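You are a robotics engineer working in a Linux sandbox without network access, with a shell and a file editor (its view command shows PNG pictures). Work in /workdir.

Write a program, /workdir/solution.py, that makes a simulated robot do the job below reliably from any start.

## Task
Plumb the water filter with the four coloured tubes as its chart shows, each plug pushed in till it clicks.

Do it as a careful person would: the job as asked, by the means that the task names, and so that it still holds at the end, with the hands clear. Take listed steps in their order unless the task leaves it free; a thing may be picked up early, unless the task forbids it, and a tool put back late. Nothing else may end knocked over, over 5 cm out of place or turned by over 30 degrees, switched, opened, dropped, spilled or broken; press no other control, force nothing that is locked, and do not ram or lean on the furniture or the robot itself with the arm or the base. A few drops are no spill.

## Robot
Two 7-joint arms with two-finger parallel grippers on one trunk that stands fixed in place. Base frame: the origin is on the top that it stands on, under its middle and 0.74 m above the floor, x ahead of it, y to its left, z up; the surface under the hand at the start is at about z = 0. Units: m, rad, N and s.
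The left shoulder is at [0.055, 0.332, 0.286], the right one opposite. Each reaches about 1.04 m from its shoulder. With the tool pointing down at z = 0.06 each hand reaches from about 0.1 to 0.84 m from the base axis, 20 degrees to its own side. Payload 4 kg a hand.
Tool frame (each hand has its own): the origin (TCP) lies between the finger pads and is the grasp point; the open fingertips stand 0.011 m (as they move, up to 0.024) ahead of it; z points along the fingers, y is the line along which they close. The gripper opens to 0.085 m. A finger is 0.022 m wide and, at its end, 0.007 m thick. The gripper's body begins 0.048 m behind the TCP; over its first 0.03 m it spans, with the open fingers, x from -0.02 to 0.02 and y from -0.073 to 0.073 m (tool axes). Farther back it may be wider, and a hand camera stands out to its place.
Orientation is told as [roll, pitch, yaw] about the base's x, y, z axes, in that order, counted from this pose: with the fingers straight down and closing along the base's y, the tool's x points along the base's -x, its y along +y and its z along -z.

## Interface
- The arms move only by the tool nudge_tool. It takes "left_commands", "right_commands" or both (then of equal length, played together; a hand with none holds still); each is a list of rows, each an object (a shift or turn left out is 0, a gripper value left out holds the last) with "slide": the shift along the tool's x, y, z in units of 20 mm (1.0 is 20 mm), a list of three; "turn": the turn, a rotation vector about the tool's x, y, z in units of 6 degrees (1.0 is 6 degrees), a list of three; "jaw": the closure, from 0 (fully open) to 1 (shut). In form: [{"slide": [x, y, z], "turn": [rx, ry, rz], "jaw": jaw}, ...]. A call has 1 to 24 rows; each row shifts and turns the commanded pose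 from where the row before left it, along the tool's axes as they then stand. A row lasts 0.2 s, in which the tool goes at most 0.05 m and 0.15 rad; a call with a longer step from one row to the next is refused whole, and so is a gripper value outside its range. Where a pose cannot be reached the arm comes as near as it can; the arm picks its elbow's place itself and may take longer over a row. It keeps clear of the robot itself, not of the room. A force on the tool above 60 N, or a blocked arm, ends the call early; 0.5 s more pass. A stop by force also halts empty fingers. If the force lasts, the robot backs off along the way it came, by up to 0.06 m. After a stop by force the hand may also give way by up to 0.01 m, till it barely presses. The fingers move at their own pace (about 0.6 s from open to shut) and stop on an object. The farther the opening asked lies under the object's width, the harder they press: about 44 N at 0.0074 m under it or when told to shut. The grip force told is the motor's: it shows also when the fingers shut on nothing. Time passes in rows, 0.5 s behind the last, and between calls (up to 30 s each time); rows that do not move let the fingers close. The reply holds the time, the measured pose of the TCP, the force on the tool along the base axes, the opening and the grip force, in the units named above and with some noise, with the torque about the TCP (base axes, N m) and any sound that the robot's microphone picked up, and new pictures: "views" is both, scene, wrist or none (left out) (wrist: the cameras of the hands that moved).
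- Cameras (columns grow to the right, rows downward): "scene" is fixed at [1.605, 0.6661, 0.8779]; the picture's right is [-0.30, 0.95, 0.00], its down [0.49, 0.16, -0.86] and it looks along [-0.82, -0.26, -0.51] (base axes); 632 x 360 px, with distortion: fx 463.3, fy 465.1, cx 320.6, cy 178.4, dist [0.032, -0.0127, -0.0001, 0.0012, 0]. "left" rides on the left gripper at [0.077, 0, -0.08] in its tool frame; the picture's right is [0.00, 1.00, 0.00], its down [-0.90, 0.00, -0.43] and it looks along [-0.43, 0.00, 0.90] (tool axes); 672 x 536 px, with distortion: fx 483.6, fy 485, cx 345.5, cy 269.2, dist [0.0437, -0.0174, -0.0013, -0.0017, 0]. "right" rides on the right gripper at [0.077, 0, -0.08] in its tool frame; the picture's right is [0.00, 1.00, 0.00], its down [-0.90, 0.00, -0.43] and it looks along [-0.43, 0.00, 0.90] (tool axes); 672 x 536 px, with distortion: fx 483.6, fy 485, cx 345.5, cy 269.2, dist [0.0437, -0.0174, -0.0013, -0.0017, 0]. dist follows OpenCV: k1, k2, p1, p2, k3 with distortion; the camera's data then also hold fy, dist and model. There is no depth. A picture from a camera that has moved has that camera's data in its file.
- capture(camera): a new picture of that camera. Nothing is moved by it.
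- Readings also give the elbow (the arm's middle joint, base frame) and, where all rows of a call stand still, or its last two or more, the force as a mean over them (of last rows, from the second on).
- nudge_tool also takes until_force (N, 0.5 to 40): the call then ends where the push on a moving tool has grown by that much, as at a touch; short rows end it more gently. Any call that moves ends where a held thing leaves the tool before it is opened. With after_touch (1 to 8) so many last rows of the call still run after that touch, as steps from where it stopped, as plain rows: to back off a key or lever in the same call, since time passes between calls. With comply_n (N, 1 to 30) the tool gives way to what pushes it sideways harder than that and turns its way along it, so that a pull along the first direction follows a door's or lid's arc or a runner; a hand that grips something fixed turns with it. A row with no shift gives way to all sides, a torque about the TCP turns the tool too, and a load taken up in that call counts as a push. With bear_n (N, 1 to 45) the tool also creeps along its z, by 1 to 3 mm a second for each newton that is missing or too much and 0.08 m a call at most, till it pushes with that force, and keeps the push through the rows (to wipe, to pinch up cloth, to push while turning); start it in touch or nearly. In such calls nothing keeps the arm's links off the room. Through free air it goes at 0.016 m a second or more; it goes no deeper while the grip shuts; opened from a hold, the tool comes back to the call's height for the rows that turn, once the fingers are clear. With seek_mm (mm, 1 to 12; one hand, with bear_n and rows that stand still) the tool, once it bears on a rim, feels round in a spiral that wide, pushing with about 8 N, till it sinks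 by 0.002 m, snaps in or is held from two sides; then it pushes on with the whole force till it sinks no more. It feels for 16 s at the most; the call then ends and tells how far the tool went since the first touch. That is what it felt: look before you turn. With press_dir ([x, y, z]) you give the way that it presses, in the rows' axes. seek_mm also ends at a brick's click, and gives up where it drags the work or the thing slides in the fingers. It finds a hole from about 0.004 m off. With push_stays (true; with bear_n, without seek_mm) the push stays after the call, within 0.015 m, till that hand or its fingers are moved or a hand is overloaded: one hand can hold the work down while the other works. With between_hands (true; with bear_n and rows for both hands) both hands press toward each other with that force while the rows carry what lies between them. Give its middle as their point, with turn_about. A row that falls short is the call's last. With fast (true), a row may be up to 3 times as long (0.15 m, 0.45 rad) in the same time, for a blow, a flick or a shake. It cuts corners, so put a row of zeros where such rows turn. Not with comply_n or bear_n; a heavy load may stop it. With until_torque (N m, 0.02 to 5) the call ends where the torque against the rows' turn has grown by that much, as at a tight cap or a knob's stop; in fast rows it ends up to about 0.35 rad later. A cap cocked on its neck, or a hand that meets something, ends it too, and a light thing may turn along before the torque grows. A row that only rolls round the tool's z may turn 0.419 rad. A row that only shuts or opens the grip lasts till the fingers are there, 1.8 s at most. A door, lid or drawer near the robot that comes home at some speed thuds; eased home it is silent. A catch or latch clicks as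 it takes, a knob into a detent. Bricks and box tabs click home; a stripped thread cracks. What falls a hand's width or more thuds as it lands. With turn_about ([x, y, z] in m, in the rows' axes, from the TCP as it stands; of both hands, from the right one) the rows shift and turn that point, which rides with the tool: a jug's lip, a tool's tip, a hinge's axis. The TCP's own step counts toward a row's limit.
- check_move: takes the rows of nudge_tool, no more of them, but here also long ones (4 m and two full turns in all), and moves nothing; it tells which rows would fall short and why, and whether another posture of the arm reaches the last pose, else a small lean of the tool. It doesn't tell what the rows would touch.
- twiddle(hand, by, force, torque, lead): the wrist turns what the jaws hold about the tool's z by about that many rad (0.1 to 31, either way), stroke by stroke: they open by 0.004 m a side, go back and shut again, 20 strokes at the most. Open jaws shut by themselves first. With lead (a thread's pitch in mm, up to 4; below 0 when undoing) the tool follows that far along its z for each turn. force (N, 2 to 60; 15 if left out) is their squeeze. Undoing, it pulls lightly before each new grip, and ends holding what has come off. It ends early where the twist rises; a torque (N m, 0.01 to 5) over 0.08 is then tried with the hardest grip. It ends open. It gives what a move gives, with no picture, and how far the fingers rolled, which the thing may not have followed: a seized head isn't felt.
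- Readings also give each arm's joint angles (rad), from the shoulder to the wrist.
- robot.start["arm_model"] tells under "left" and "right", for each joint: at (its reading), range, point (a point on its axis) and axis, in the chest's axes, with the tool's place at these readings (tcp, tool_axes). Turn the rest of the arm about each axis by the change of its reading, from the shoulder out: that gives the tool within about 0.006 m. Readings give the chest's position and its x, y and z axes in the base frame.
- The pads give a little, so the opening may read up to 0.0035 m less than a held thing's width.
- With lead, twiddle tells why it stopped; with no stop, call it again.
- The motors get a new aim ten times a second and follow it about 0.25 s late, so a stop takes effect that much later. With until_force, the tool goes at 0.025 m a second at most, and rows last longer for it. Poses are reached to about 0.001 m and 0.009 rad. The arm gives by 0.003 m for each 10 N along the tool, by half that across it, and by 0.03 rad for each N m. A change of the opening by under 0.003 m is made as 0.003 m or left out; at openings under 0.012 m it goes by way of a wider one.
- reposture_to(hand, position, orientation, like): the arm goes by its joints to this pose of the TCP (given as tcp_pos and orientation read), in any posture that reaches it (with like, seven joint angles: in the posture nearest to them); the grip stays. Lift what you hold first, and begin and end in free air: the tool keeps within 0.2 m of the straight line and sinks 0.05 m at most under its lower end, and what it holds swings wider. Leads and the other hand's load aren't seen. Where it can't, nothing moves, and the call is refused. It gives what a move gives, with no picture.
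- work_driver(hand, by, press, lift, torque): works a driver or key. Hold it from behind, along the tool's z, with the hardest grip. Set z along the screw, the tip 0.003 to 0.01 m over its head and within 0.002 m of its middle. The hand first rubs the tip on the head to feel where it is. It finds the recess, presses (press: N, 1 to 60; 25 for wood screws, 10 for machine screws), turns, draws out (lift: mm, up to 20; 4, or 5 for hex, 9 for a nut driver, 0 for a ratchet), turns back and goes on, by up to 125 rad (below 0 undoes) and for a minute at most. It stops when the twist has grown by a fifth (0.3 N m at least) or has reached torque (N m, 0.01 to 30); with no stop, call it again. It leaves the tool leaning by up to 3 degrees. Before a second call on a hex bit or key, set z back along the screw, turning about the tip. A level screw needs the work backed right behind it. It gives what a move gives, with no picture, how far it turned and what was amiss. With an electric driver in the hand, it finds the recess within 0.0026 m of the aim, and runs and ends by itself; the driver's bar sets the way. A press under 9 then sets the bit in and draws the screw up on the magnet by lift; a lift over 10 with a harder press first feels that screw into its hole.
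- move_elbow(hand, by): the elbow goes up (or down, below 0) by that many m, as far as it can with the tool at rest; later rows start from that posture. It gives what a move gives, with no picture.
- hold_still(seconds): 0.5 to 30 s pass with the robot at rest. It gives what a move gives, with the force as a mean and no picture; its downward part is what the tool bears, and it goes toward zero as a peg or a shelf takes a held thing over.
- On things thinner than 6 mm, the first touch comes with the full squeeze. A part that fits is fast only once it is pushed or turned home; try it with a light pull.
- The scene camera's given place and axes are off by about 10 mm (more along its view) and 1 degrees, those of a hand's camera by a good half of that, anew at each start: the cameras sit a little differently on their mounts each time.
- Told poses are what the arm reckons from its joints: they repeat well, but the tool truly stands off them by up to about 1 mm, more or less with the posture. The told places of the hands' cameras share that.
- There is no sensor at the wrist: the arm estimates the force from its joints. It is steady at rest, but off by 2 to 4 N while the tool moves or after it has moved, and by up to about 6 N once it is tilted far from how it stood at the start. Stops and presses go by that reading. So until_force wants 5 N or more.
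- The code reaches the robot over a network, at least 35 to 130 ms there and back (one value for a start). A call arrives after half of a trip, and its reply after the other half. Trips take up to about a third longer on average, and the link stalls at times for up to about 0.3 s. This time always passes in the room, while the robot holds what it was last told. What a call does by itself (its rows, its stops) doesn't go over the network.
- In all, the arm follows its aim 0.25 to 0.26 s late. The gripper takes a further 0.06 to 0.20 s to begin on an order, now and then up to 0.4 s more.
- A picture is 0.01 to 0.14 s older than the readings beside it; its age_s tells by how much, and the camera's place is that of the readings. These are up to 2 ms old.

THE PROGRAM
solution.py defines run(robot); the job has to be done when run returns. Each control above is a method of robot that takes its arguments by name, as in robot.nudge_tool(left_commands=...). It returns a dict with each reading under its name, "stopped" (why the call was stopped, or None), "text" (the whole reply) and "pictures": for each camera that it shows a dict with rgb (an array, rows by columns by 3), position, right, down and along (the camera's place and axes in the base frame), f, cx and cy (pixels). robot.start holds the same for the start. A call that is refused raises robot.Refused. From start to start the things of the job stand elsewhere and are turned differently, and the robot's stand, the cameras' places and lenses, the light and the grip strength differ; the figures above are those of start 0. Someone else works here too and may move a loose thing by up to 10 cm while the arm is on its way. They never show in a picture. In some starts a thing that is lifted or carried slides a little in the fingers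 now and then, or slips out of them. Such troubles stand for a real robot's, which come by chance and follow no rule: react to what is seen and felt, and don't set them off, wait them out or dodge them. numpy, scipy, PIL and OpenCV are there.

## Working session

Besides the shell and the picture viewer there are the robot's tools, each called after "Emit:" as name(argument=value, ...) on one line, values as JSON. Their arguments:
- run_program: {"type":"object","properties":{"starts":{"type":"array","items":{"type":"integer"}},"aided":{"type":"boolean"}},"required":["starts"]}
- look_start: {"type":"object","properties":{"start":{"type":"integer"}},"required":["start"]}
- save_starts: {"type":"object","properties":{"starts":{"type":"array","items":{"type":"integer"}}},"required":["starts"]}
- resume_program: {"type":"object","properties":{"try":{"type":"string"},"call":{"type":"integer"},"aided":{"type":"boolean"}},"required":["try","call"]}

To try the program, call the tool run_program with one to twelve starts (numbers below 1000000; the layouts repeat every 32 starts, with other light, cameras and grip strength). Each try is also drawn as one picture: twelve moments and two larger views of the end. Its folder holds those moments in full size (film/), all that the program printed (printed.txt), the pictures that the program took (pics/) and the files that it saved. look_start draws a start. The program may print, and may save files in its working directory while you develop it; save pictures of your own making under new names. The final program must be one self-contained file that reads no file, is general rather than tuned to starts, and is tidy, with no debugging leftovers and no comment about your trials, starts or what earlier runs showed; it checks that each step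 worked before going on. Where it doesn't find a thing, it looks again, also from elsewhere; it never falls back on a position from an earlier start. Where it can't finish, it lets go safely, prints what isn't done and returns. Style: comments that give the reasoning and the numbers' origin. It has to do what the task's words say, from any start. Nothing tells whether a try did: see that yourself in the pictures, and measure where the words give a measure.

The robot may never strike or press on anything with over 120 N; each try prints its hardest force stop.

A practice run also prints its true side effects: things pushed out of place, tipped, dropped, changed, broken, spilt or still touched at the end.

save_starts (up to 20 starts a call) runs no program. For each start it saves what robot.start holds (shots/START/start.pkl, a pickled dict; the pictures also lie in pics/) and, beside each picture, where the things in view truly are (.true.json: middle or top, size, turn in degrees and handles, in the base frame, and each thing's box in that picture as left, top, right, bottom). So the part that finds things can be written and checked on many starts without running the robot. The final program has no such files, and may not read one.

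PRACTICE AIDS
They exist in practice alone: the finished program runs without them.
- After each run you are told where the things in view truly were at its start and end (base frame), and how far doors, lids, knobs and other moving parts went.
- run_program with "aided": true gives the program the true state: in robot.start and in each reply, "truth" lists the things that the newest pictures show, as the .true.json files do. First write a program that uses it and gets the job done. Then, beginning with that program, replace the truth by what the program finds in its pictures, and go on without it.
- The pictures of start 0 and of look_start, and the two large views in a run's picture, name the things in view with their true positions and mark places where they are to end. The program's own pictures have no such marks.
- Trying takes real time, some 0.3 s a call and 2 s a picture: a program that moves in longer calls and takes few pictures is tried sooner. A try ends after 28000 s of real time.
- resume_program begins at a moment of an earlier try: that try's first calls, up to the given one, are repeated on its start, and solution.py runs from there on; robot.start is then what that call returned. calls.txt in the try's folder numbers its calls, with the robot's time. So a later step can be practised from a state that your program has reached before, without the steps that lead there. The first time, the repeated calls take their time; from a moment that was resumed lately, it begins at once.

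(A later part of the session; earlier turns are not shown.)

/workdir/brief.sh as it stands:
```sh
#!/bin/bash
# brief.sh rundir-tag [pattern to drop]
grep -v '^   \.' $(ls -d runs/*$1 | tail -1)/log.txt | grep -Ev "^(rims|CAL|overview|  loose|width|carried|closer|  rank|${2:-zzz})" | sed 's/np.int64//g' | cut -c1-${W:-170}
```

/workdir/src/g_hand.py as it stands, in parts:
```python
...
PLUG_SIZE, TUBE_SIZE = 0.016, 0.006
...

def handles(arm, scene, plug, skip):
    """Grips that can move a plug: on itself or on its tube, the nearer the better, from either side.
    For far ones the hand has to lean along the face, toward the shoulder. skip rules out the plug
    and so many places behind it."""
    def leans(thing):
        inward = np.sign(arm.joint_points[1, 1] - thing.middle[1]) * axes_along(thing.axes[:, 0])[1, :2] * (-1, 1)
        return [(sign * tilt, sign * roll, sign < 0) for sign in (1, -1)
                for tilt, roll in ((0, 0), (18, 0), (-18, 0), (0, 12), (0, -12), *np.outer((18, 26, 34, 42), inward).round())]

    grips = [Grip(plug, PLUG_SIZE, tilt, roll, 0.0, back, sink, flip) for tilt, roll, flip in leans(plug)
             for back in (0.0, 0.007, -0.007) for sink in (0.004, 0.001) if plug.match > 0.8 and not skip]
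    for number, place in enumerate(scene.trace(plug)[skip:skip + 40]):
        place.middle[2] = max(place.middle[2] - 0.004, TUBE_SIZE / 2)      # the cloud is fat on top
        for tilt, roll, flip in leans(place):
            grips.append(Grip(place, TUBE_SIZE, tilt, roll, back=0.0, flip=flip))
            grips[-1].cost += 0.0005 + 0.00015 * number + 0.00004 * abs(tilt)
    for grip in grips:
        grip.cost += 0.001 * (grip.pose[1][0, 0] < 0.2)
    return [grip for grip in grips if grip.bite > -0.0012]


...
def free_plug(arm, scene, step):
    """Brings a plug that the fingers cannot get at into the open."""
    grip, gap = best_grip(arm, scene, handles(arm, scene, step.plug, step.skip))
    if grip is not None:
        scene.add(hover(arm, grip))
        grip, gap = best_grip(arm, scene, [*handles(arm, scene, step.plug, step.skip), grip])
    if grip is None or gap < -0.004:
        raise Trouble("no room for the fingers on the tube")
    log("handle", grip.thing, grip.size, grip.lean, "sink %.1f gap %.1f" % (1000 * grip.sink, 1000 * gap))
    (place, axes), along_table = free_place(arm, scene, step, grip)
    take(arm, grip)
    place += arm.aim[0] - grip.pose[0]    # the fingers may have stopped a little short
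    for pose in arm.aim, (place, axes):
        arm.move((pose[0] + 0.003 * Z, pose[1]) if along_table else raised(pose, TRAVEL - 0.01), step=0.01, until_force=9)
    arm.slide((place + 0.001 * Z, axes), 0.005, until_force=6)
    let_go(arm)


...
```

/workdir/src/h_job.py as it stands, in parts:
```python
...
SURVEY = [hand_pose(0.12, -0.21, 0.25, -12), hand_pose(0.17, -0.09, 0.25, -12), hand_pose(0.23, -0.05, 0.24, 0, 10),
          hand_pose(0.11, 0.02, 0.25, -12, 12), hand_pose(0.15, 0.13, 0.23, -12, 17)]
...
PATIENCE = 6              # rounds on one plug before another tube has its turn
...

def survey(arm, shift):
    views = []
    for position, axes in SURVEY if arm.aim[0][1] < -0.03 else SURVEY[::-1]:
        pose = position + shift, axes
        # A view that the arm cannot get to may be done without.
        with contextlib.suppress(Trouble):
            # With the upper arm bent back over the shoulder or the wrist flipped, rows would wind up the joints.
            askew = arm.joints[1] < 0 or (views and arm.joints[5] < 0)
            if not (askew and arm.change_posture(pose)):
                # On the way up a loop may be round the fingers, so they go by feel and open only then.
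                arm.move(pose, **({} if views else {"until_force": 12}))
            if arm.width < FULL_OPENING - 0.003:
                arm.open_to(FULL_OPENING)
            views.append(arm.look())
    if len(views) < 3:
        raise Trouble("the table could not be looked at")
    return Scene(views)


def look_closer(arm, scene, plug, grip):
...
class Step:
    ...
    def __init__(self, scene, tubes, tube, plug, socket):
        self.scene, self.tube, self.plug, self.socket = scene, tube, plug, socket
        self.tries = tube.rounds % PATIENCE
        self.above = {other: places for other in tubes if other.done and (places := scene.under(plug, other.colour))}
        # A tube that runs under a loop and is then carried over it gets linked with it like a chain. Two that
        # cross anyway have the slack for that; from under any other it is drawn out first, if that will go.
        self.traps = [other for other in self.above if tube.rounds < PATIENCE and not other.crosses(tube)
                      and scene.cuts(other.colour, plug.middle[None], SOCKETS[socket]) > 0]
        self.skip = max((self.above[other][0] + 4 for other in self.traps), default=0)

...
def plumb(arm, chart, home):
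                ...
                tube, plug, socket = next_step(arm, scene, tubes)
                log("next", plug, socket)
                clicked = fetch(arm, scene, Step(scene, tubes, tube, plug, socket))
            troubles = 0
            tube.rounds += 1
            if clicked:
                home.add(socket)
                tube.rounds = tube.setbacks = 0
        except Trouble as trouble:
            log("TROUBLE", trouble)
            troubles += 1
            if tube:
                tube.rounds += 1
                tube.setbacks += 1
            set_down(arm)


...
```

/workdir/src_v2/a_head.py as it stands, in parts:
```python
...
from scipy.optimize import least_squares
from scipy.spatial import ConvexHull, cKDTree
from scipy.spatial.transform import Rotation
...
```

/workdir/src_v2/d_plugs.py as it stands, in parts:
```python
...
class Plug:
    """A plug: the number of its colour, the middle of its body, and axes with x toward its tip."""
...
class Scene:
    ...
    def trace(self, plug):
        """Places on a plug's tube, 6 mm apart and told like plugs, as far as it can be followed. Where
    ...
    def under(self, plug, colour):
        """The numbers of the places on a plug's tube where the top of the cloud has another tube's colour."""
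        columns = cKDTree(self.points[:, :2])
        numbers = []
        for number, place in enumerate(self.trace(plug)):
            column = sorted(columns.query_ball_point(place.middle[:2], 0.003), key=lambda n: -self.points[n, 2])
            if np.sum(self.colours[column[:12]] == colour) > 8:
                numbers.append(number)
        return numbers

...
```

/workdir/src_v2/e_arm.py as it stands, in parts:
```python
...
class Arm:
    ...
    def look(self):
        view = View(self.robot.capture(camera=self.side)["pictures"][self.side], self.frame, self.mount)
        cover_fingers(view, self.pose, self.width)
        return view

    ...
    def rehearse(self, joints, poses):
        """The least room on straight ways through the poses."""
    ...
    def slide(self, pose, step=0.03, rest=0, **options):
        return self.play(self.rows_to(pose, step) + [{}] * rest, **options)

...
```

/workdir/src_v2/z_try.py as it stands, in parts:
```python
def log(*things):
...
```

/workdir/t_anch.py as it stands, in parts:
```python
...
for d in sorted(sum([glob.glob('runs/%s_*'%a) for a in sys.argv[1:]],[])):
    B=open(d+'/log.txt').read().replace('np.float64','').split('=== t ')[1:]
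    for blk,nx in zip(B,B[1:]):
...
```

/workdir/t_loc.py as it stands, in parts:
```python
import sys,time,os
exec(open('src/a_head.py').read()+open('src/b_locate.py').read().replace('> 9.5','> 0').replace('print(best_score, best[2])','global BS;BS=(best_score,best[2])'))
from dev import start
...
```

```bash
cd /workdir && cp -r src src_v3 && python - <<'EOF'
import re
def sub(f,a,b):
    s=open(f).read(); assert s.count(a)==1,(f,a,s.count(a)); open(f,'w').write(s.replace(a,b))
# 2
sub('src/d_plugs.py','''        """The numbers of the places on a plug's tube where the top of the cloud has another tube's colour."""
        columns = cKDTree(self.points[:, :2])
        numbers = []
        for number, place in enumerate(self.trace(plug)):''','''        """The numbers of the places on a plug's half of its tube where the top of the cloud has another colour."""
        columns = cKDTree(self.points[:, :2])
        numbers = []
        for number, place in enumerate(self.trace(plug)[:36]):''')
# 3
sub('src/g_hand.py','''def handles(arm, scene, plug, skip):
    """Grips that can move a plug: on itself or on its tube, the nearer the better, from either side.
    For far ones the hand has to lean along the face, toward the shoulder. skip rules out the plug
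    and so many places behind it."""
    def leans''','''def handles(arm, scene, step):
    """Grips that can move a plug: on itself or on its tube, the nearer the better, from either side.
    For far ones the hand has to lean along the face, toward the shoulder."""
    plug, skip = step.plug, step.skip

    def leans''')
sub('src/g_hand.py','''    for number, place in enumerate(scene.trace(plug)[skip:skip + 40]):
        place.middle[2] = max(place.middle[2] - 0.004, TUBE_SIZE / 2)      # the cloud is fat on top
''','''    # Near views tell the tube's course better, unless they lose it where it runs under another.
    course = max(scene.trace(plug), step.course[:-5], key=len)
    for number, place in enumerate(course[skip:skip + 40]):
        # The cloud is 4 mm too fat on top.
        place = Plug(plug.colour, np.r_[place.middle[:2], max(place.middle[2] - 0.004, TUBE_SIZE / 2)], place.axes)
''')
sub('src/g_hand.py','''handles(arm, scene, step.plug, step.skip))
    if grip is not None:''','''handles(arm, scene, step))
    if grip is not None:''')
sub('src/g_hand.py','[*handles(arm, scene, step.plug, step.skip), grip]','[*handles(arm, scene, step), grip]')
sub('src/h_job.py','''        self.tries = tube.rounds % PATIENCE
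''','''        self.tries = tube.rounds % PATIENCE
        self.course = scene.trace(plug)
''')
sub('src/h_job.py','''        self.skip = max((self.above''','''        # Then the fingers must pass over the plug and so many places of the tube's course.
        self.skip = max((self.above''')
# 1
sub('src/h_job.py','''def survey(arm, shift):
    views = []
    for position, axes in SURVEY if arm.aim[0][1] < -0.03 else SURVEY[::-1]:
        pose = position + shift, axes
        # A view that the arm cannot get to may be done without.
        with contextlib.suppress(Trouble):
''','''def slacken(arm):
    """Moves the hand toward the face, where a loop that hangs taut round the fingers drops off."""
    pose = arm.aim[0] - np.clip(arm.aim[0][0] - 0.08, 0.0, 0.05) * X, arm.aim[1]
    if arm.rehearse(arm.joints, [pose]) >= arm.floor:
        arm.slide(pose, 0.005, until_force=7)


def survey(arm, shift):
    views = []
    for position, axes in SURVEY if arm.aim[0][1] < -0.03 else SURVEY[::-1]:
        pose = position + shift, axes
        try:
''')
sub('src/h_job.py','''            views.append(arm.look())
    if len(views) < 3:''','''            views.append(arm.look())
        except Trouble:
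            # A view that the arm cannot get to may be done without.
            if not views:
                slacken(arm)
    if len(views) < 3:''')
# 4
sub('src/h_job.py','''        except Trouble as trouble:
            log("TROUBLE", trouble)
            troubles += 1''','''        except (Trouble, ValueError, QhullError) as trouble:      # the last two: too few points for a fit or a hull
            log("TROUBLE", repr(trouble))
            troubles += 1''')
sub('src/a_head.py','import ConvexHull, cKDTree','import ConvexHull, QhullError, cKDTree')
EOF
python -c "import scipy; print(scipy.__version__); from scipy.spatial import QhullError"; ./build.sh z_try.py; cat fake.py | head -20; python t_dec.py 034_start152 287 318 430 566 034_start158 744 2>&1 | grep -v rank | sed 's/np.float64//g' | cut -c1-200
```

```text
1.16.1
# kinematic stand-in for the robot, for testing the motion planning offline
import sys,time,os,pickle,glob
import numpy as np
def load(g,files=None):
    for f in sorted(glob.glob('/workdir/src/[a-y]_*.py')):
        if files is None or os.path.basename(f)[0] in files: exec(compile(open(f).read(),f,'exec'),g)
load(globals())
def log(*a): pass
from dev import start
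np.set_printoptions(precision=3,suppress=True,linewidth=200)
LOC={**pickle.load(open('/workdir/loc0.pkl','rb')),**pickle.load(open('/workdir/loc1.pkl','rb'))}
def frame_for(n):
    f=np.mean([v[:2] for k,v in LOC.items() if k%32==n%32],0)
    return Frame(*f,np.radians(-45 if f[1]>0 else -135))
class Fake:
    class Refused(Exception): pass
    def __init__(s,n):
        s.start=start(n); s.st=dict(s.start); s.frame=frame_for(n)
        s.k={d:Arm(s,d) for d in('left','right')}; s.f={d:Arm(s,d) for d in('left','right')}
        for a in s.f.values(): a.set_frame(s.frame)
==> 034_start152 287 <r 122.2 175.5 17.1 yaw -70.8 pitch -0.1 m1.00> 0 2.9 s
grip (20, 0, False) sink 6.4 gap 3.3 
3.1 s
==> 034_start152 318 <r 124.2 177.4 17.1 yaw -72.7 pitch -2.7 m0.99> 0 2.7 s
FREE gap -0.0
handle <r 146.2 106.8 11.9 yaw -71.8 pitch 7.0 m0.00> 0.006 (0, 0, False) sink 6.0 gap 4.0
free place [-8.73, -58.91, 0.0] [0.0, -0.0, 45.0] cost 0.138 False to [82.76, 96.15, 17.15]
3.7 s
==> 034_start152 430 <b 148.6 133.2 25.4 yaw -179.0 pitch -14.0 m0.00> 7 1.7 s
handle <b 112.3 141.2 29.9 yaw 163.5 pitch -3.5 m0.00> 0.006 (0, 0, True) sink 6.0 gap 2.9
free place [-20.09, -49.16, 0.0] [-0.0, -0.0, 45.0] cost 1.017 True to [135.05, 121.67, 25.43]
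2.2 s
==> 034_start152 566 <r 59.5 -36.4 10.1 yaw -28.4 pitch -7.8 m1.00> 0 2.7 s
grip (20, 0, False) sink 6.1 gap 3.9 
2.8 s
==> 034_start158 744 <g 41.4 37.5 6.8 yaw -21.5 pitch -0.8 m1.00> 5 0.8 s
FREE gap -10.9
handle <g 200.4 -37.9 3.0 yaw -55.9 pitch -2.4 m0.00> 0.006 (0, 0, False) sink 1.5 gap 2.2
free place [10.46, 40.16, 0.0] [-0.0, -0.0, -30.0] cost 0.089 True to [73.13, 68.76, 6.77]
1.6 s
```

```bash
cd /workdir && ./brief.sh 034_start158 'before|down short|touch|push|seated|$' | sed 's/np.float64//g; s/filled {.*//' | cut -c1-190 | sed -n '28,90p'
```

```text
free place [-5.52, -159.42, 0.0] [-0.0, 0.0, 15.0] cost 0.214 False to [60.39, 79.48, 4.88]
TROUBLE the fingers landed on something
=== t 500.4 
next <g 79.2 192.7 8.2 yaw 34.4 pitch -1.0 m1.00> 2
TRAP blue [1, 2, 3, 4, 5, 7]
handle <g 215.0 301.3 5.4 yaw 80.0 pitch -1.0 m0.00> 0.006 ((-33.0), (6.0), False) sink -3.9 gap 0.5
free place [10.0, -180.0, 0.0] [0.0, 0.0, 0.0] cost 0.220 False to [53.2, 85.15, 8.24]
TROUBLE the fingers landed on something
=== t 536.9 
next <g 79.7 193.4 8.2 yaw 33.2 pitch -3.3 m1.00> 2
TRAP blue [1, 2, 3, 4, 7]
handle <g 212.1 297.0 7.0 yaw 71.8 pitch 2.3 m0.00> 0.006 ((-32.0), (11.0), False) sink -2.3 gap 1.3
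free place [10.0, -180.0, 0.0] [0.0, 0.0, 0.0] cost 0.220 False to [57.99, 81.15, 8.21]
TROUBLE the fingers missed
=== t 571.0 
next <g 82.8 192.0 7.2 yaw 32.9 pitch -1.8 m1.00> 2
TRAP blue [2, 3, 4, 5, 6, 7]
handle <g 214.7 304.4 3.0 yaw 82.4 pitch 2.1 m0.00> 0.006 ((34.0), (-4.0), True) sink -5.6 gap -0.1
free place [-62.07, -128.07, 0.0] [-0.0, -0.0, 30.0] cost 0.219 False to [52.88, 83.84, 7.21]
=== t 619.5 
next <g 131.1 -2.2 8.3 yaw 85.4 pitch 4.4 m0.96> 2
FREE gap -1000.0
handle <g 134.7 35.6 3.0 yaw 83.6 pitch 0.8 m0.00> 0.006 (0, 0, False) sink 1.8 gap 3.9
free place [-29.78, 69.88, 0.0] [0.0, -0.0, -45.0] cost 0.217 True to [84.44, 68.82, 8.34]
=== t 654.9 
next <g 74.1 73.6 4.8 yaw 46.7 pitch 2.1 m0.96> 2
FREE gap -1000.0
handle <g 113.2 113.8 3.0 yaw 46.6 pitch 2.5 m0.00> 0.006 (0, 0, False) sink 1.5 gap 3.3
free place [-9.84, -190.2, 0.0] [0.0, -0.0, -15.0] cost 0.286 False to [55.08, -88.37, 4.83]
=== t 700.4 
next <g 53.4 -100.7 8.3 yaw 30.0 pitch -5.6 m1.00> 2
grip (20, 0, False) sink 6.1 gap 3.8 
=== t 744.3 
next <g 41.4 37.5 6.8 yaw -21.5 pitch -0.8 m1.00> 5
FREE gap -10.9
TROUBLE no room for the fingers on the tube
=== t 766.2 
next <g 41.1 37.4 6.1 yaw -21.7 pitch -1.6 m1.00> 5
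FREE gap -10.9
TROUBLE no room for the fingers on the tube
=== t 790.6 
next <g 41.5 37.4 6.2 yaw -21.8 pitch -2.2 m1.00> 5
FREE gap -10.9
TROUBLE no room for the fingers on the tube
=== t 815.8 
next <g 41.9 36.7 7.4 yaw -21.4 pitch -3.6 m0.99> 5
FREE gap -11.0
TROUBLE no room for the fingers on the tube
=== t 839.3 
next <g 40.6 37.5 5.6 yaw -21.3 pitch -0.6 m0.99> 5
FREE gap -10.9
TROUBLE no room for the fingers on the tube
=== t 864.5 
next <g 43.0 36.2 10.3 yaw -22.0 pitch -2.9 m1.00> 5
FREE gap -10.9
handle <g 200.9 -39.2 3.0 yaw -58.6 pitch -3.1 m0.00> 0.006 (0, 0, False) sink 1.4 gap 2.2
free place [40.92, -9.86, 0.0] [-0.0, -0.0, -45.0] cost 0.179 True to [140.71, 47.57, 8.0]
=== t 908.8 
next <g 181.9 124.2 6.9 yaw -79.4 pitch -1.7 m0.99> 5
grip (20, 0, False) sink 3.4 gap 3.9 
=== t 960.2 
```

Emit:
run_program(starts=[184,216,190,222,177,217,203,179,161,209,211,186])

```text
start 184: the program ran to its end; ended at 697 s after 412 calls; force stops 0; side effects: none; picture: runs/037_start184/film.png
truly, at the start (base frame, m): red tube middle [0.669, 0.272, 0.006]; red tube plug middle [0.581, 0.347, 0.008], turned 30.0 degrees; red tube plug middle [0.631, 0.384, 0.008], turned 37.0 degrees; yellow tube middle [0.461, 0.155, 0.004]; yellow tube plug middle [0.384, 0.246, 0.008], turned 20.0 degrees; yellow tube plug middle [0.459, 0.274, 0.008], turned 20.0 degrees; green tube middle [0.828, 0.543, 0.004]; green tube plug middle [0.709, 0.548, 0.008], turned 68.0 degrees; green tube plug middle [0.739, 0.622, 0.008], turned 68.0 degrees; blue tube middle [0.601, 0.323, 0.004]; blue tube plug middle [0.483, 0.336, 0.008], turned 62.0 degrees; blue tube plug middle [0.516, 0.409, 0.008], turned 64.0 degrees
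truly, at the end (base frame, m): red tube middle [0.516, 0.308, 0.028]; red tube plug middle [0.508, 0.448, 0.04], turned -135.0 degrees; red tube plug middle [0.375, 0.315, 0.04], turned -134.0 degrees; yellow tube middle [0.558, 0.349, 0.022]; yellow tube plug middle [0.423, 0.363, 0.04], turned 45.0 degrees; yellow tube plug middle [0.545, 0.485, 0.04], turned 44.0 degrees; green tube middle [0.6, 0.39, 0.03]; green tube plug middle [0.46, 0.4, 0.04], turned 45.0 degrees
All eight plugs are home.

start 216: the program ran to its end; ended at 637 s after 381 calls; force stops 0; side effects: none; picture: runs/037_start216/film.png
truly, at the start (base frame, m): red tube middle [0.669, 0.272, 0.006]; red tube plug middle [0.581, 0.347, 0.008], turned 30.0 degrees; red tube plug middle [0.631, 0.384, 0.008], turned 37.0 degrees; yellow tube middle [0.461, 0.154, 0.004]; yellow tube plug middle [0.384, 0.246, 0.008], turned 20.0 degrees; yellow tube plug middle [0.459, 0.274, 0.008], turned 20.0 degrees; green tube middle [0.829, 0.543, 0.004]; green tube plug middle [0.709, 0.548, 0.008], turned 68.0 degrees; green tube plug middle [0.739, 0.622, 0.008], turned 68.0 degrees; blue tube middle [0.601, 0.323, 0.004]; blue tube plug middle [0.484, 0.335, 0.008], turned 62.0 degrees; blue tube plug middle [0.517, 0.409, 0.008], turned 64.0 degrees
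truly, at the end (base frame, m): red tube middle [0.516, 0.308, 0.029]; red tube plug middle [0.508, 0.448, 0.04], turned -135.0 degrees; red tube plug middle [0.375, 0.314, 0.04], turned -134.0 degrees; yellow tube middle [0.56, 0.35, 0.024]; yellow tube plug middle [0.423, 0.363, 0.04], turned 46.0 degrees; yellow tube plug middle [0.545, 0.485, 0.04], turned 44.0 degrees; green tube middle [0.598, 0.39, 0.025]; green tube plug middle [0.46, 0.4, 0.04], turned 45.0 degrees; green tube plug middle [0.593, 0.533, 0.04], turned 45.0 degrees; blue tube middle [0.733, 0.516, 0.023]; blue tube plug middle [0.63, 0.569, 0.04], turned 45.0 degrees; blue tube plug middle [0.678, 0.618, 0.04], turned 44.0 degrees
All eight plugs are home.

start 190: the program ran to its end; ended at 883 s after 502 calls; force stops 0; side effects: none; picture: runs/037_start190/film.png
truly, at the start (base frame, m): red tube middle [0.724, 0.439, 0.004]; red tube plug middle [0.606, 0.423, 0.008], turned 78.0 degrees; red tube plug middle [0.623, 0.502, 0.008], turned 78.0 degrees; yellow tube middle [0.505, 0.133, 0.004]; yellow tube plug middle [0.428, 0.225, 0.008], turned 20.0 degrees; yellow tube plug middle [0.503, 0.252, 0.008], turned 20.0 degrees; green tube middle [0.825, 0.572, 0.004]; green tube plug middle [0.707, 0.554, 0.008], turned 80.0 degrees; green tube plug middle [0.721, 0.632, 0.008], turned 80.0 degrees; blue tube middle [0.588, 0.331, 0.004]; blue tube plug middle [0.469, 0.346, 0.008], turned 63.0 degrees; blue tube plug middle [0.505, 0.417, 0.008], turned 63.0 degrees
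truly, at the end (base frame, m): red tube middle [0.515, 0.308, 0.022]; red tube plug middle [0.374, 0.314, 0.04], turned 45.0 degrees; red tube plug middle [0.508, 0.448, 0.04], turned 44.0 degrees; yellow tube middle [0.559, 0.349, 0.024]; green tube middle [0.6, 0.392, 0.026]; green tube plug middle [0.593, 0.533, 0.04], turned 45.0 degrees; blue tube middle [0.73, 0.514, 0.023]; blue tube plug middle [0.63, 0.57, 0.04], turned 45.0 degrees; blue tube plug middle [0.678, 0.618, 0.04], turned 45.0 degrees; chrome dome cover middle [0.86, 0.705, 0.016], turned 45.0 degrees; new cartridge middle [0.939, 0.655, 0.039], turned 45.0 degrees; worn cartridge middle [0.826, 0.782, 0.039], turned 45.0 degrees; brass ring nut middle [1.037, 0.663, 0.008], turned 45.0 degrees
All eight plugs are home.

start 222: the program ran to its end; ended at 952 s after 572 calls; force stops 0; side effects: none; picture: runs/037_start222/film.png
truly, at the start (base frame, m): red tube middle [0.724, 0.439, 0.004]; red tube plug middle [0.606, 0.423, 0.008], turned 78.0 degrees; red tube plug middle [0.623, 0.502, 0.008], turned 78.0 degrees; yellow tube middle [0.505, 0.133, 0.004]; yellow tube plug middle [0.428, 0.225, 0.008], turned 20.0 degrees; yellow tube plug middle [0.503, 0.252, 0.008], turned 20.0 degrees; green tube middle [0.825, 0.572, 0.004]; green tube plug middle [0.707, 0.554, 0.008], turned 80.0 degrees; green tube plug middle [0.721, 0.632, 0.008], turned 80.0 degrees; blue tube middle [0.588, 0.331, 0.004]; blue tube plug middle [0.469, 0.346, 0.008], turned 63.0 degrees; blue tube plug middle [0.505, 0.417, 0.008], turned 63.0 degrees
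truly, at the end (base frame, m): red tube middle [0.49, 0.317, 0.034]; red tube plug middle [0.374, 0.314, 0.04], turned 45.0 degrees; red tube plug middle [0.508, 0.448, 0.04], turned 45.0 degrees; yellow tube middle [0.569, 0.363, 0.031]; yellow tube plug middle [0.424, 0.363, 0.04], turned 46.0 degrees; yellow tube plug middle [0.545, 0.484, 0.04], turned 44.0 degrees; green tube middle [0.601, 0.392, 0.023]; green tube plug middle [0.461, 0.399, 0.04], turned 46.0 degrees; green tube plug middle [0.593, 0.533, 0.04], turned 45.0 degrees; blue tube middle [0.733, 0.516, 0.023]; blue tube plug middle [0.63, 0.57, 0.04], turned 45.0 degrees; blue tube plug middle [0.678, 0.618, 0.04], turned 45.0 degrees; chrome dome cover middle [0.86, 0.705, 0.016], turned 45.0 degrees; new cartridge middle [0.939, 0.655, 0.039], turned 45.0 degrees; worn cartridge middle [0.826, 0.782, 0.039], turned 45.0 degrees; brass ring nut middle [1.037, 0.663, 0.008], turned 45.0 degrees
All eight plugs are home.

start 177: the program ran to its end; ended at 659 s after 399 calls; force stops 0; side effects: none; picture: runs/037_start177/film.png
truly, at the start (base frame, m): red tube middle [0.705, 0.375, 0.007]; red tube plug middle [0.704, 0.492, 0.008], turned -16.0 degrees; red tube plug middle [0.726, 0.477, 0.008], turned 11.0 degrees; yellow tube middle [0.58, 0.154, 0.004]; yellow tube plug middle [0.478, 0.215, 0.008], turned 40.0 degrees; yellow tube plug middle [0.539, 0.266, 0.008], turned 40.0 degrees; green tube middle [0.782, 0.452, 0.004]; green tube plug middle [0.715, 0.552, 0.008], turned 17.0 degrees; green tube plug middle [0.792, 0.57, 0.008], turned 13.0 degrees; blue tube middle [0.665, 0.378, 0.004]; blue tube plug middle [0.552, 0.413, 0.008], turned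 52.0 degrees; blue tube plug middle [0.598, 0.48, 0.008], turned 52.0 degrees
truly, at the end (base frame, m): red tube middle [0.514, 0.306, 0.024]; red tube plug middle [0.374, 0.314, 0.04], turned 45.0 degrees; red tube plug middle [0.508, 0.448, 0.04], turned 45.0 degrees; yellow tube middle [0.56, 0.348, 0.034]; yellow tube plug middle [0.423, 0.363, 0.04], turned 45.0 degrees; yellow tube plug middle [0.545, 0.485, 0.04], turned 44.0 degrees; green tube middle [0.601, 0.393, 0.021]; green tube plug middle [0.46, 0.4, 0.04], turned 45.0 degrees; green tube plug middle [0.593, 0.533, 0.04], turned 45.0 degrees; blue tube middle [0.732, 0.515, 0.023]; blue tube plug middle [0.63, 0.569, 0.04], turned 44.0 degrees; blue tube plug middle [0.678, 0.618, 0.04], turned 44.0 degrees
All eight plugs are home.

start 217: the program ran to its end; ended at 787 s after 473 calls; force stops 0; side effects: none; picture: runs/037_start217/film.png
truly, at the start (base frame, m): red tube middle [0.436, -0.609, 0.006]; red tube plug middle [0.503, -0.529, 0.01], turned 153.0 degrees; red tube plug middle [0.535, -0.561, 0.008], turned 104.0 degrees; yellow tube middle [0.272, -0.442, 0.004]; yellow tube plug middle [0.318, -0.333, 0.008], turned -42.0 degrees; yellow tube plug middle [0.377, -0.385, 0.008], turned -43.0 degrees; green tube middle [0.544, -0.689, 0.004]; green tube plug middle [0.641, -0.618, 0.008], turned -73.0 degrees; green tube plug middle [0.664, -0.695, 0.008], turned -73.0 degrees; blue tube middle [0.366, -0.497, 0.004]; blue tube plug middle [0.446, -0.404, 0.008], turned -58.0 degrees; blue tube plug middle [0.48, -0.476, 0.008], turned -59.0 degrees
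truly, at the end (base frame, m): red tube middle [0.378, -0.445, 0.029]; red tube plug middle [0.519, -0.437, 0.04], turned 135.0 degrees; red tube plug middle [0.385, -0.304, 0.04], turned 135.0 degrees; yellow tube middle [0.42, -0.488, 0.022]; yellow tube plug middle [0.434, -0.353, 0.04], turned -44.0 degrees; yellow tube plug middle [0.555, -0.474, 0.04], turned -45.0 degrees; green tube middle [0.462, -0.53, 0.03]; green tube plug middle [0.47, -0.39, 0.04], turned -44.0 degrees; green tube plug middle [0.603, -0.522, 0.04], turned -46.0 degrees; blue tube middle [0.587, -0.663, 0.023]; blue tube plug middle [0.64, -0.559, 0.04], turned -45.0 degrees; blue tube plug middle [0.689, -0.608, 0.04], turned -45.0 degrees
All eight plugs are home.

start 203: the program ran to its end; ended at 588 s after 366 calls; force stops 0; side effects: none; picture: runs/037_start203/film.png
truly, at the start (base frame, m): red tube middle [0.672, 0.386, 0.006]; red tube plug middle [0.579, 0.461, 0.008], turned 32.0 degrees; red tube plug middle [0.647, 0.503, 0.008], turned 32.0 degrees; yellow tube middle [0.508, 0.208, 0.004]; yellow tube plug middle [0.404, 0.266, 0.008], turned 41.0 degrees; yellow tube plug middle [0.464, 0.319, 0.008], turned 41.0 degrees; green tube middle [0.762, 0.473, 0.004]; green tube plug middle [0.666, 0.546, 0.008], turned 33.0 degrees; green tube plug middle [0.733, 0.59, 0.008], turned 33.0 degrees; blue tube middle [0.694, 0.313, 0.004]; blue tube plug middle [0.586, 0.366, 0.008], turned 44.0 degrees; blue tube plug middle [0.644, 0.422, 0.008], turned 44.0 degrees
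truly, at the end (base frame, m): red tube middle [0.515, 0.307, 0.022]; red tube plug middle [0.375, 0.315, 0.04], turned 46.0 degrees; red tube plug middle [0.508, 0.448, 0.04], turned 44.0 degrees; yellow tube middle [0.559, 0.349, 0.024]; yellow tube plug middle [0.423, 0.363, 0.04], turned 45.0 degrees; yellow tube plug middle [0.545, 0.485, 0.04], turned 45.0 degrees; green tube middle [0.6, 0.391, 0.026]; green tube plug middle [0.46, 0.4, 0.04], turned 45.0 degrees; green tube plug middle [0.593, 0.533, 0.04], turned 44.0 degrees; blue tube middle [0.733, 0.516, 0.023]; blue tube plug middle [0.63, 0.57, 0.04], turned 45.0 degrees; blue tube plug middle [0.678, 0.618, 0.04], turned 45.0 degrees
All eight plugs are home.

start 179: the program ran to its end; ended at 589 s after 347 calls; force stops 0; side effects: none; picture: runs/037_start179/film.png
truly, at the start (base frame, m): red tube middle [0.716, 0.377, 0.004]; red tube plug middle [0.606, 0.423, 0.008], turned 47.0 degrees; red tube plug middle [0.66, 0.483, 0.008], turned 48.0 degrees; yellow tube middle [0.498, 0.183, 0.004]; yellow tube plug middle [0.387, 0.228, 0.008], turned 48.0 degrees; yellow tube plug middle [0.44, 0.287, 0.008], turned 48.0 degrees; green tube middle [0.732, 0.396, 0.006]; green tube plug middle [0.631, 0.464, 0.008], turned 37.0 degrees; green tube plug middle [0.698, 0.508, 0.008], turned 38.0 degrees; blue tube middle [0.628, 0.298, 0.004]; blue tube plug middle [0.516, 0.339, 0.008], turned 51.0 degrees; blue tube plug middle [0.566, 0.401, 0.008], turned 51.0 degrees
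truly, at the end (base frame, m): red tube middle [0.516, 0.309, 0.022]; red tube plug middle [0.375, 0.314, 0.04], turned 45.0 degrees; red tube plug middle [0.508, 0.448, 0.04], turned 44.0 degrees; yellow tube middle [0.559, 0.349, 0.023]; yellow tube plug middle [0.423, 0.363, 0.04], turned 45.0 degrees; yellow tube plug middle [0.545, 0.484, 0.04], turned 44.0 degrees; green tube middle [0.6, 0.391, 0.026]; green tube plug middle [0.46, 0.4, 0.04], turned 45.0 degrees; green tube plug middle [0.593, 0.533, 0.04], turned 45.0 degrees; blue tube middle [0.733, 0.516, 0.023]; blue tube plug middle [0.63, 0.57, 0.04], turned 45.0 degrees; blue tube plug middle [0.678, 0.618, 0.04], turned 44.0 degrees
All eight plugs are home.

start 161: the program ran to its end; ended at 718 s after 433 calls; force stops 0; side effects: none; picture: runs/037_start161/film.png
truly, at the start (base frame, m): red tube middle [0.652, 0.287, 0.004]; red tube plug middle [0.557, 0.363, 0.008], turned 34.0 degrees; red tube plug middle [0.631, 0.404, 0.008], turned 29.0 degrees; yellow tube middle [0.501, 0.205, 0.004]; yellow tube plug middle [0.39, 0.249, 0.008], turned 49.0 degrees; yellow tube plug middle [0.443, 0.309, 0.008], turned 49.0 degrees; green tube middle [0.756, 0.376, 0.004]; green tube plug middle [0.656, 0.443, 0.008], turned 36.0 degrees; green tube plug middle [0.721, 0.491, 0.008], turned 36.0 degrees; blue tube middle [0.626, 0.309, 0.009]; blue tube plug middle [0.506, 0.306, 0.008], turned 69.0 degrees; blue tube plug middle [0.538, 0.397, 0.008], turned 64.0 degrees
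truly, at the end (base frame, m): red tube middle [0.515, 0.307, 0.025]; red tube plug middle [0.375, 0.314, 0.04], turned 45.0 degrees; red tube plug middle [0.508, 0.448, 0.04], turned 45.0 degrees; yellow tube middle [0.559, 0.349, 0.023]; yellow tube plug middle [0.423, 0.363, 0.04], turned 45.0 degrees; yellow tube plug middle [0.545, 0.484, 0.04], turned 44.0 degrees; green tube middle [0.6, 0.391, 0.028]; green tube plug middle [0.46, 0.4, 0.04], turned 45.0 degrees; green tube plug middle [0.593, 0.533, 0.04], turned 45.0 degrees; blue tube middle [0.731, 0.514, 0.023]; blue tube plug middle [0.63, 0.569, 0.04], turned 44.0 degrees; blue tube plug middle [0.678, 0.618, 0.04], turned 44.0 degrees
All eight plugs are home.

start 209: the program ran to its end; ended at 769 s after 439 calls; force stops 0; side effects: none; picture: runs/037_start209/film.png
truly, at the start (base frame, m): red tube middle [0.705, 0.375, 0.007]; red tube plug middle [0.704, 0.492, 0.008], turned -16.0 degrees; red tube plug middle [0.726, 0.477, 0.008], turned 11.0 degrees; yellow tube middle [0.58, 0.154, 0.004]; yellow tube plug middle [0.478, 0.215, 0.008], turned 40.0 degrees; yellow tube plug middle [0.539, 0.266, 0.008], turned 40.0 degrees; green tube middle [0.782, 0.452, 0.004]; green tube plug middle [0.715, 0.552, 0.008], turned 17.0 degrees; green tube plug middle [0.792, 0.57, 0.008], turned 13.0 degrees; blue tube middle [0.665, 0.378, 0.004]; blue tube plug middle [0.552, 0.413, 0.008], turned 52.0 degrees; blue tube plug middle [0.598, 0.48, 0.008], turned 52.0 degrees
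truly, at the end (base frame, m): red tube middle [0.517, 0.309, 0.024]; red tube plug middle [0.375, 0.314, 0.04], turned 46.0 degrees; red tube plug middle [0.508, 0.448, 0.04], turned 44.0 degrees; yellow tube middle [0.56, 0.349, 0.027]; yellow tube plug middle [0.424, 0.363, 0.04], turned 46.0 degrees; yellow tube plug middle [0.545, 0.485, 0.04], turned 44.0 degrees; green tube middle [0.6, 0.393, 0.022]; green tube plug middle [0.46, 0.4, 0.04], turned 45.0 degrees; green tube plug middle [0.593, 0.533, 0.04], turned 45.0 degrees; blue tube middle [0.733, 0.516, 0.023]; blue tube plug middle [0.63, 0.569, 0.04], turned 45.0 degrees; blue tube plug middle [0.678, 0.618, 0.04], turned 45.0 degrees
All eight plugs are home.

start 211: the program ran to its end; ended at 684 s after 419 calls; force stops 0; side effects: none; picture: runs/037_start211/film.png
truly, at the start (base frame, m): red tube middle [0.716, 0.377, 0.004]; red tube plug middle [0.606, 0.423, 0.008], turned 47.0 degrees; red tube plug middle [0.66, 0.483, 0.008], turned 48.0 degrees; yellow tube middle [0.498, 0.183, 0.004]; yellow tube plug middle [0.387, 0.228, 0.008], turned 48.0 degrees; yellow tube plug middle [0.44, 0.288, 0.008], turned 48.0 degrees; green tube middle [0.732, 0.396, 0.006]; green tube plug middle [0.63, 0.464, 0.008], turned 37.0 degrees; green tube plug middle [0.698, 0.508, 0.008], turned 38.0 degrees; blue tube middle [0.628, 0.299, 0.004]; blue tube plug middle [0.515, 0.339, 0.008], turned 51.0 degrees; blue tube plug middle [0.566, 0.401, 0.008], turned 51.0 degrees
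truly, at the end (base frame, m): red tube middle [0.522, 0.317, 0.023]; red tube plug middle [0.375, 0.315, 0.04], turned 46.0 degrees; red tube plug middle [0.508, 0.448, 0.04], turned 45.0 degrees; yellow tube middle [0.545, 0.338, 0.03]; yellow tube plug middle [0.545, 0.485, 0.04], turned 44.0 degrees; green tube middle [0.597, 0.389, 0.026]; green tube plug middle [0.593, 0.533, 0.04], turned 44.0 degrees; blue tube middle [0.733, 0.516, 0.023]; blue tube plug middle [0.629, 0.569, 0.04], turned 44.0 degrees; blue tube plug middle [0.678, 0.618, 0.04], turned 45.0 degrees; chrome dome cover middle [0.86, 0.705, 0.016], turned 45.0 degrees; new cartridge middle [0.939, 0.655, 0.039], turned 45.0 degrees; worn cartridge middle [0.826, 0.782, 0.039], turned 45.0 degrees; brass ring nut middle [1.037, 0.663, 0.008], turned 45.0 degrees
All eight plugs are home.

start 186: the program ran to its end; ended at 690 s after 400 calls; force stops 0; side effects: none; picture: runs/037_start186/film.png
truly, at the start (base frame, m): red tube middle [0.432, -0.719, 0.004]; red tube plug middle [0.449, -0.6, 0.008], turned -28.0 degrees; red tube plug middle [0.52, -0.637, 0.008], turned -28.0 degrees; yellow tube middle [0.228, -0.522, 0.004]; yellow tube plug middle [0.258, -0.406, 0.008], turned -34.0 degrees; yellow tube plug middle [0.324, -0.452, 0.008], turned -34.0 degrees; green tube middle [0.602, -0.782, 0.004]; green tube plug middle [0.617, -0.663, 0.008], turned -27.0 degrees; green tube plug middle [0.689, -0.699, 0.008], turned -27.0 degrees; blue tube middle [0.34, -0.563, 0.004]; blue tube plug middle [0.389, -0.454, 0.008], turned -44.0 degrees; blue tube plug middle [0.447, -0.51, 0.008], turned -44.0 degrees
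truly, at the end (base frame, m): red tube middle [0.343, -0.479, 0.022]; red tube plug middle [0.35, -0.339, 0.04], turned -44.0 degrees; red tube plug middle [0.483, -0.473, 0.04], turned -45.0 degrees; yellow tube middle [0.384, -0.524, 0.023]; yellow tube plug middle [0.398, -0.388, 0.04], turned -45.0 degrees; yellow tube plug middle [0.52, -0.509, 0.04], turned -45.0 degrees; green tube middle [0.427, -0.565, 0.026]; green tube plug middle [0.435, -0.425, 0.04], turned -45.0 degrees; green tube plug middle [0.567, -0.558, 0.04], turned -45.0 degrees; blue tube middle [0.552, -0.698, 0.023]; blue tube plug middle [0.605, -0.594, 0.04], turned -45.0 degrees; blue tube plug middle [0.654, -0.643, 0.04], turned -45.0 degrees
All eight plugs are home.
```

```bash
cd /workdir; for s in 184 216 190 222 177 217 203 179 161 209 211 186; do echo "== $s: $(./brief.sh 037_start$s '$' | grep -E 'TROUBLE|SEEK|thud|STOP' | cut -c1-90 | sort | uniq -c | tr '\n' ';')"; grep -h -c thud runs/037_start$s/log.txt 2>/dev/null; done; cat ends.py; python ends.py 037_start184 037_start216 037_start190 037_start222 037_start177 037_start217 037_start203 037_start179 037_start161 037_start209 037_start211 037_start186
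```

```text
== 184:       1 SEEK depth 11.7 [-11.67, -0.16, 0.29];      2 TROUBLE Trouble('the fingers missed');
0
== 216:       2 TROUBLE Trouble('the plug has moved');
0
== 190:       1 TROUBLE Trouble('the fingers landed on something');      2 TROUBLE Trouble('the fingers missed');
0
== 222:       1 SEEK depth 10.7 [-10.68, -0.05, 0.7];      1 TROUBLE Trouble('stopped in row 1 (left hand): the held thing left the tool; the commanded;      1 TROUBLE Trouble('the fingers landed on something');      2 TROUBLE Trouble('the fingers missed');
0
== 177:       1 TROUBLE Trouble('the fingers missed');
0
== 217: 
0
== 203: 
0
== 179:       1 SEEK depth 11.8 [-11.82, 0.48, -0.18];
0
== 161: 
0
== 209:       1 SEEK depth 9.3 [-9.26, 0.03, 1.15];      1 TROUBLE Trouble("stopped in row 10 (left hand): the force on the tool changed by as much a;      1 TROUBLE Trouble('the fingers missed');
0
== 211:       1 SEEK depth 12.8 [-12.8, 0.2, -0.69];
0
== 186:       1 SEEK depth 10.7 [-10.66, -0.34, 0.45];
0
from rounds import *
import glob
ims=[]
for tag in sys.argv[1:]:
    d=rundir(tag); _,ns,_=rounds(d)[-1]; vs=[getview(d,n) for n in ns]
    v=min(vs,key=lambda v:-v.position[0]); im=photo(v,420).copy(); cv2.putText(im,tag[-3:],(10,400),0,1,(0,0,0),2); ims.append(im)
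while len(ims)%3: ims.append(ims[0]*0)
Image.fromarray(np.vstack([np.hstack(ims[i:i+3]) for i in range(0,len(ims),3)])).save('v/a.png')
```

View /workdir/v/a.png

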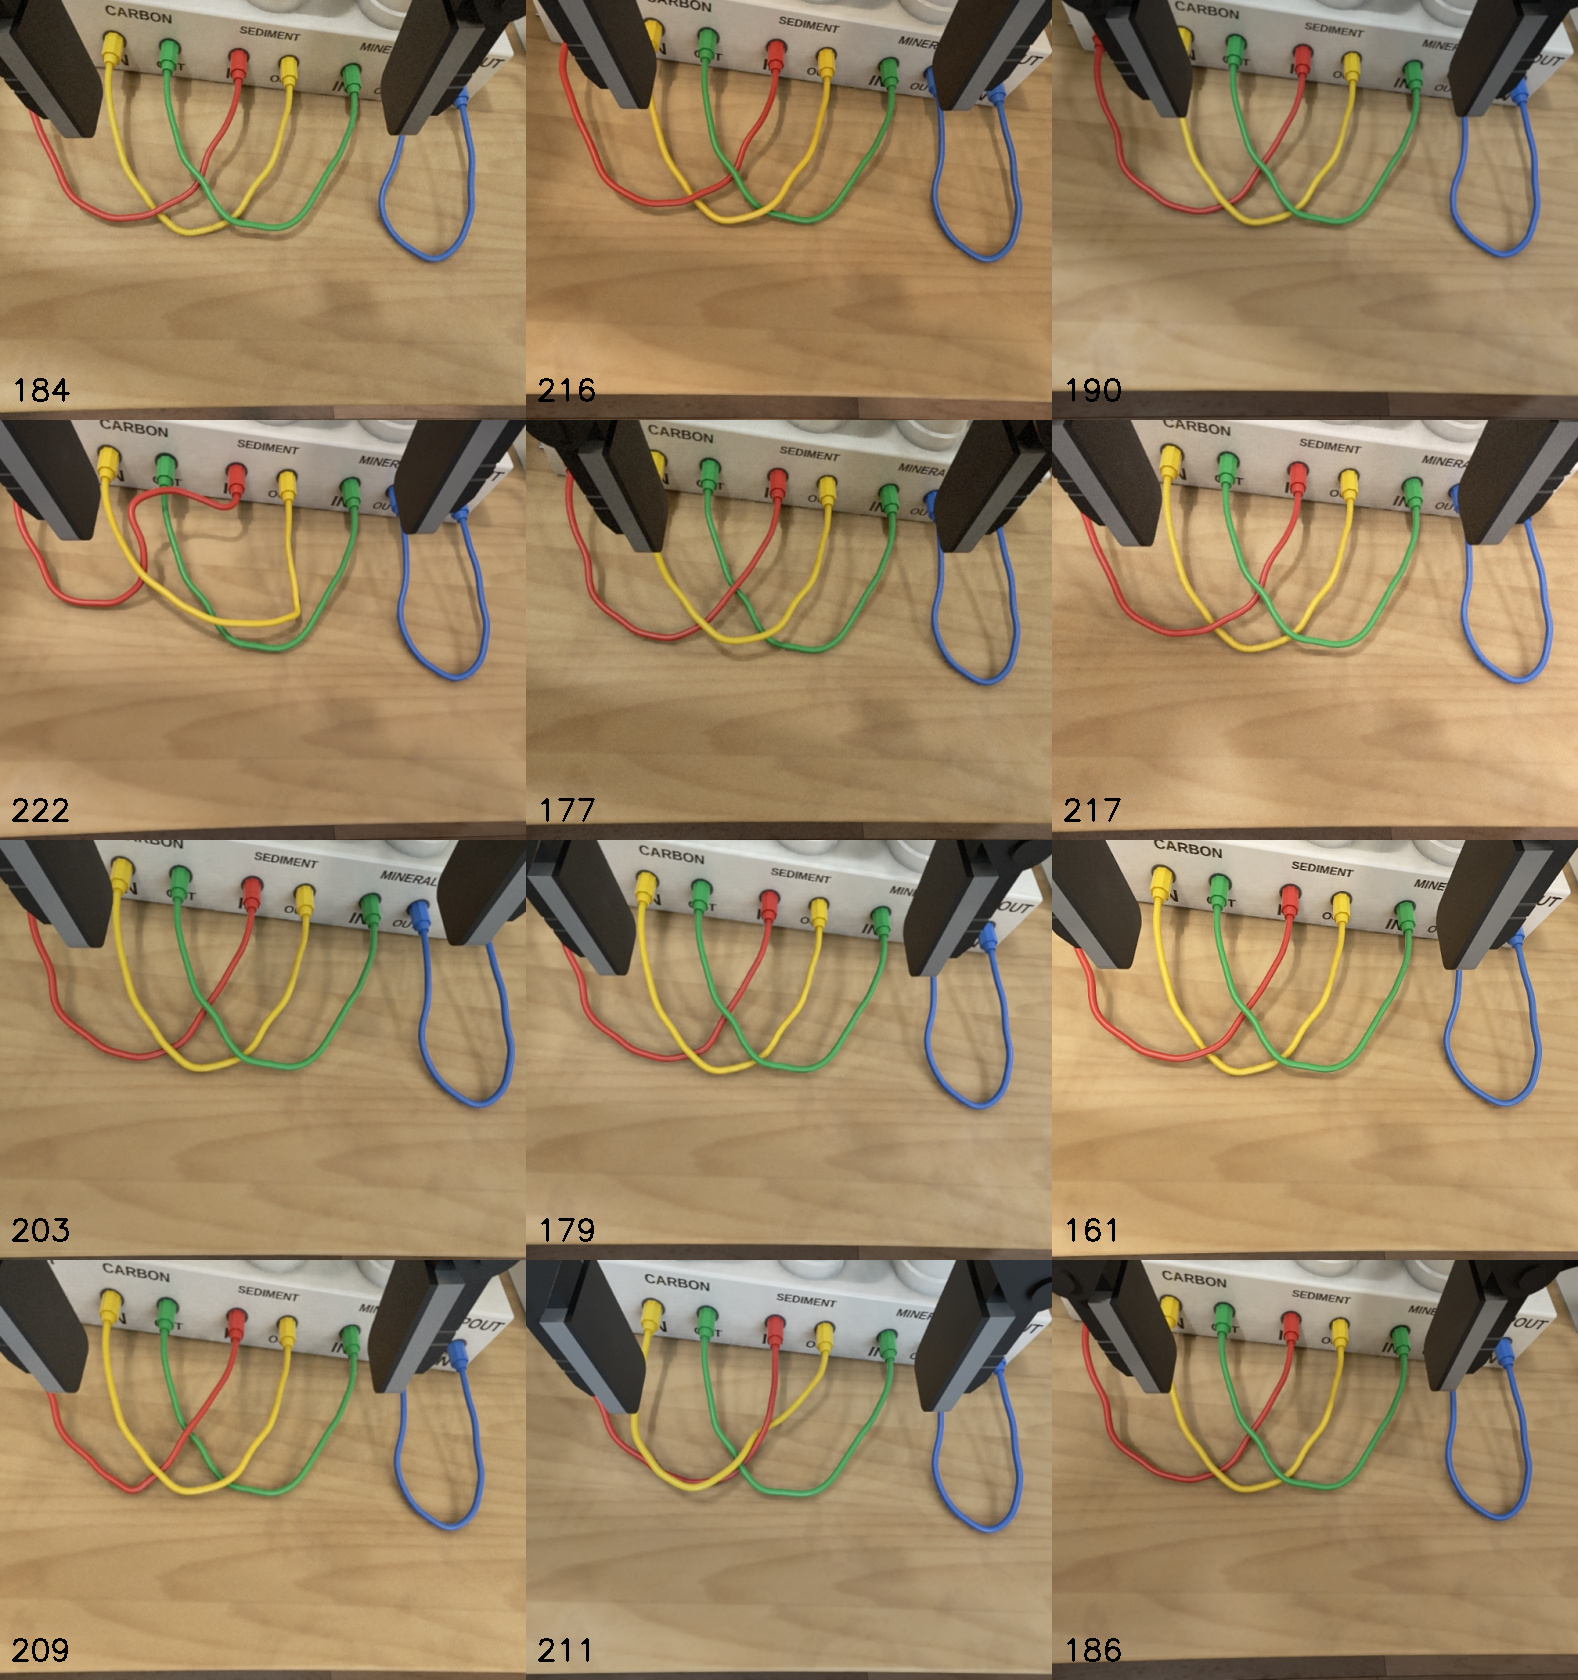

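```bash
cd /workdir && d=$(ls -d runs/037_start222); f=$(find $d -name log.txt); grep -n -B12 -A8 'left the tool; the' $f | sed 's/np.float64//g; s/ q \[[^]]*\]//' | cut -c1-220 | head -60; grep -c -i thud $(find runs/037_* -name log.txt)
```

```text
607-   . 400 t687 rows1 p [119.9, -209.5, 250.9] off [0.1, 0.4, 0.2] [-0.2, 0.1, -0.0] F [0.3, -0.4, -1.0] w 0.024 room 0.087 
608-   . 401 t688 repost p [119.3, -209.7, 250.8] off [-0.5, 0.3, 0.1] [0.0, 0.1, -0.0] F [0.6, -0.3, -0.9] w 0.024 room 0.086 
609-   . 402 t691 rows11 p [148.1, 44.1, 90.6] off [0.2, -0.3, -0.8] [0.0, 0.3, -0.1] F [1.1, -0.6, 1.4] w 0.024 room 0.057 
610-   . 403 LOOK
611-closer <g 109.8 51.4 24.8 yaw -21.2 pitch 8.8 m0.98>
612-grip (20, -7, False) sink -1.8 gap 1.9 
613-   . 404 t692 rows1 p [151.9, 44.3, 91.5] off [-0.2, -0.1, 0.6] [0.1, -0.2, -0.2] F [1.8, -0.4, -0.6] w 0.024 room 0.059 
614-   . 405 t695 rows11until_force p [126.9, 48.4, 46.0] off [-0.2, 0.5, -0.5] [0.0, -0.1, 0.3] F [1.8, -0.0, 1.3] w 0.024 room 0.054 
615-down short -0.5 [1.84, -0.0, 1.3]
616-   . 406 t696 rows1 p [126.8, 48.5, 46.1] off [-0.2, 0.6, -0.4] [0.1, -0.2, 0.3] F [1.7, -0.0, 1.2] w 0.0159 room 0.054 
617-width 0.0159
618-   . 407 t698 rows6until_force p [149.0, 44.6, 89.1] off [-3.0, 0.2, -1.8] [-0.1, 0.2, 0.5] F [-3.2, -1.3, -0.5] w 0.0156 room 0.056 
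619:   . 408 t699 rows1until_force p [155.1, 44.3, 92.6] off [3.1, -0.1, 1.7] [0.0, -0.2, -0.2] F [0.8, -0.1, 1.2] w 0.0 room 0.057 STOP stopped in row 1 (left hand): the held thing left the tool; the commanded pose is n
620-   . 409 t700 rows3 p [141.1, 46.1, 69.8] off [0.0, -0.1, 0.3] [0.0, -0.1, -0.1] F [2.0, -0.3, 0.6] w 0.0 room 0.061 
621:TROUBLE Trouble('stopped in row 1 (left hand): the held thing left the tool; the commanded pose is now the measured one')
622-   . 410 t701 rows1until_force p [141.1, 46.1, 70.1] off [-0.0, 0.0, 0.6] [0.1, -0.1, -0.1] F [2.0, -0.4, 0.6] w 0.0 room 0.061 
623-   . 411 t703 rows8until_force p [140.3, 46.9, 30.8] off [-0.8, 0.8, 0.9] [0.1, 0.1, 0.0] F [-1.1, 1.1, 4.8] w 0.0 room 0.037 
624-   . 412 t705 rows1 p [139.7, 46.9, 31.1] off [-1.4, 0.8, 1.2] [0.0, 0.2, -0.0] F [1.1, 0.7, 1.4] w 0.0339 room 0.038 
625-   . 413 t707 rows5 p [175.1, 42.1, 91.7] off [-0.2, 0.8, 0.8] [0.0, 0.2, 0.1] F [2.7, 0.3, 1.1] w 0.0339 room 0.044 
626-   . 414 t713 rows8until_force p [175.3, 100.1, 220.0] off [0.3, 0.1, 0.0] [-0.1, -0.2, -0.1] F [0.2, -1.3, 0.4] w 0.0339 room 0.060 
627-   . 415 t715 rows1 p [175.0, 100.5, 220.1] off [-0.2, 0.4, 0.1] [0.1, -0.1, 0.1] F [0.3, -1.5, 1.3] w 0.0852 room 0.060 
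628-   . 416 LOOK
629-   . 417 t716 rows4 p [135.3, -10.2, 239.6] off [0.3, -0.2, -0.4] [0.2, -0.1, 0.0] F [-0.6, -0.2, -1.0] w 0.0852 room 0.097 
runs/037_start161/log.txt:0
runs/037_start177/log.txt:0
runs/037_start179/log.txt:0
runs/037_start184/log.txt:0
runs/037_start186/log.txt:0
runs/037_start190/log.txt:0
runs/037_start203/log.txt:0
runs/037_start209/log.txt:0
runs/037_start211/log.txt:0
runs/037_start216/log.txt:0
runs/037_start217/log.txt:0
runs/037_start222/log.txt:0
```

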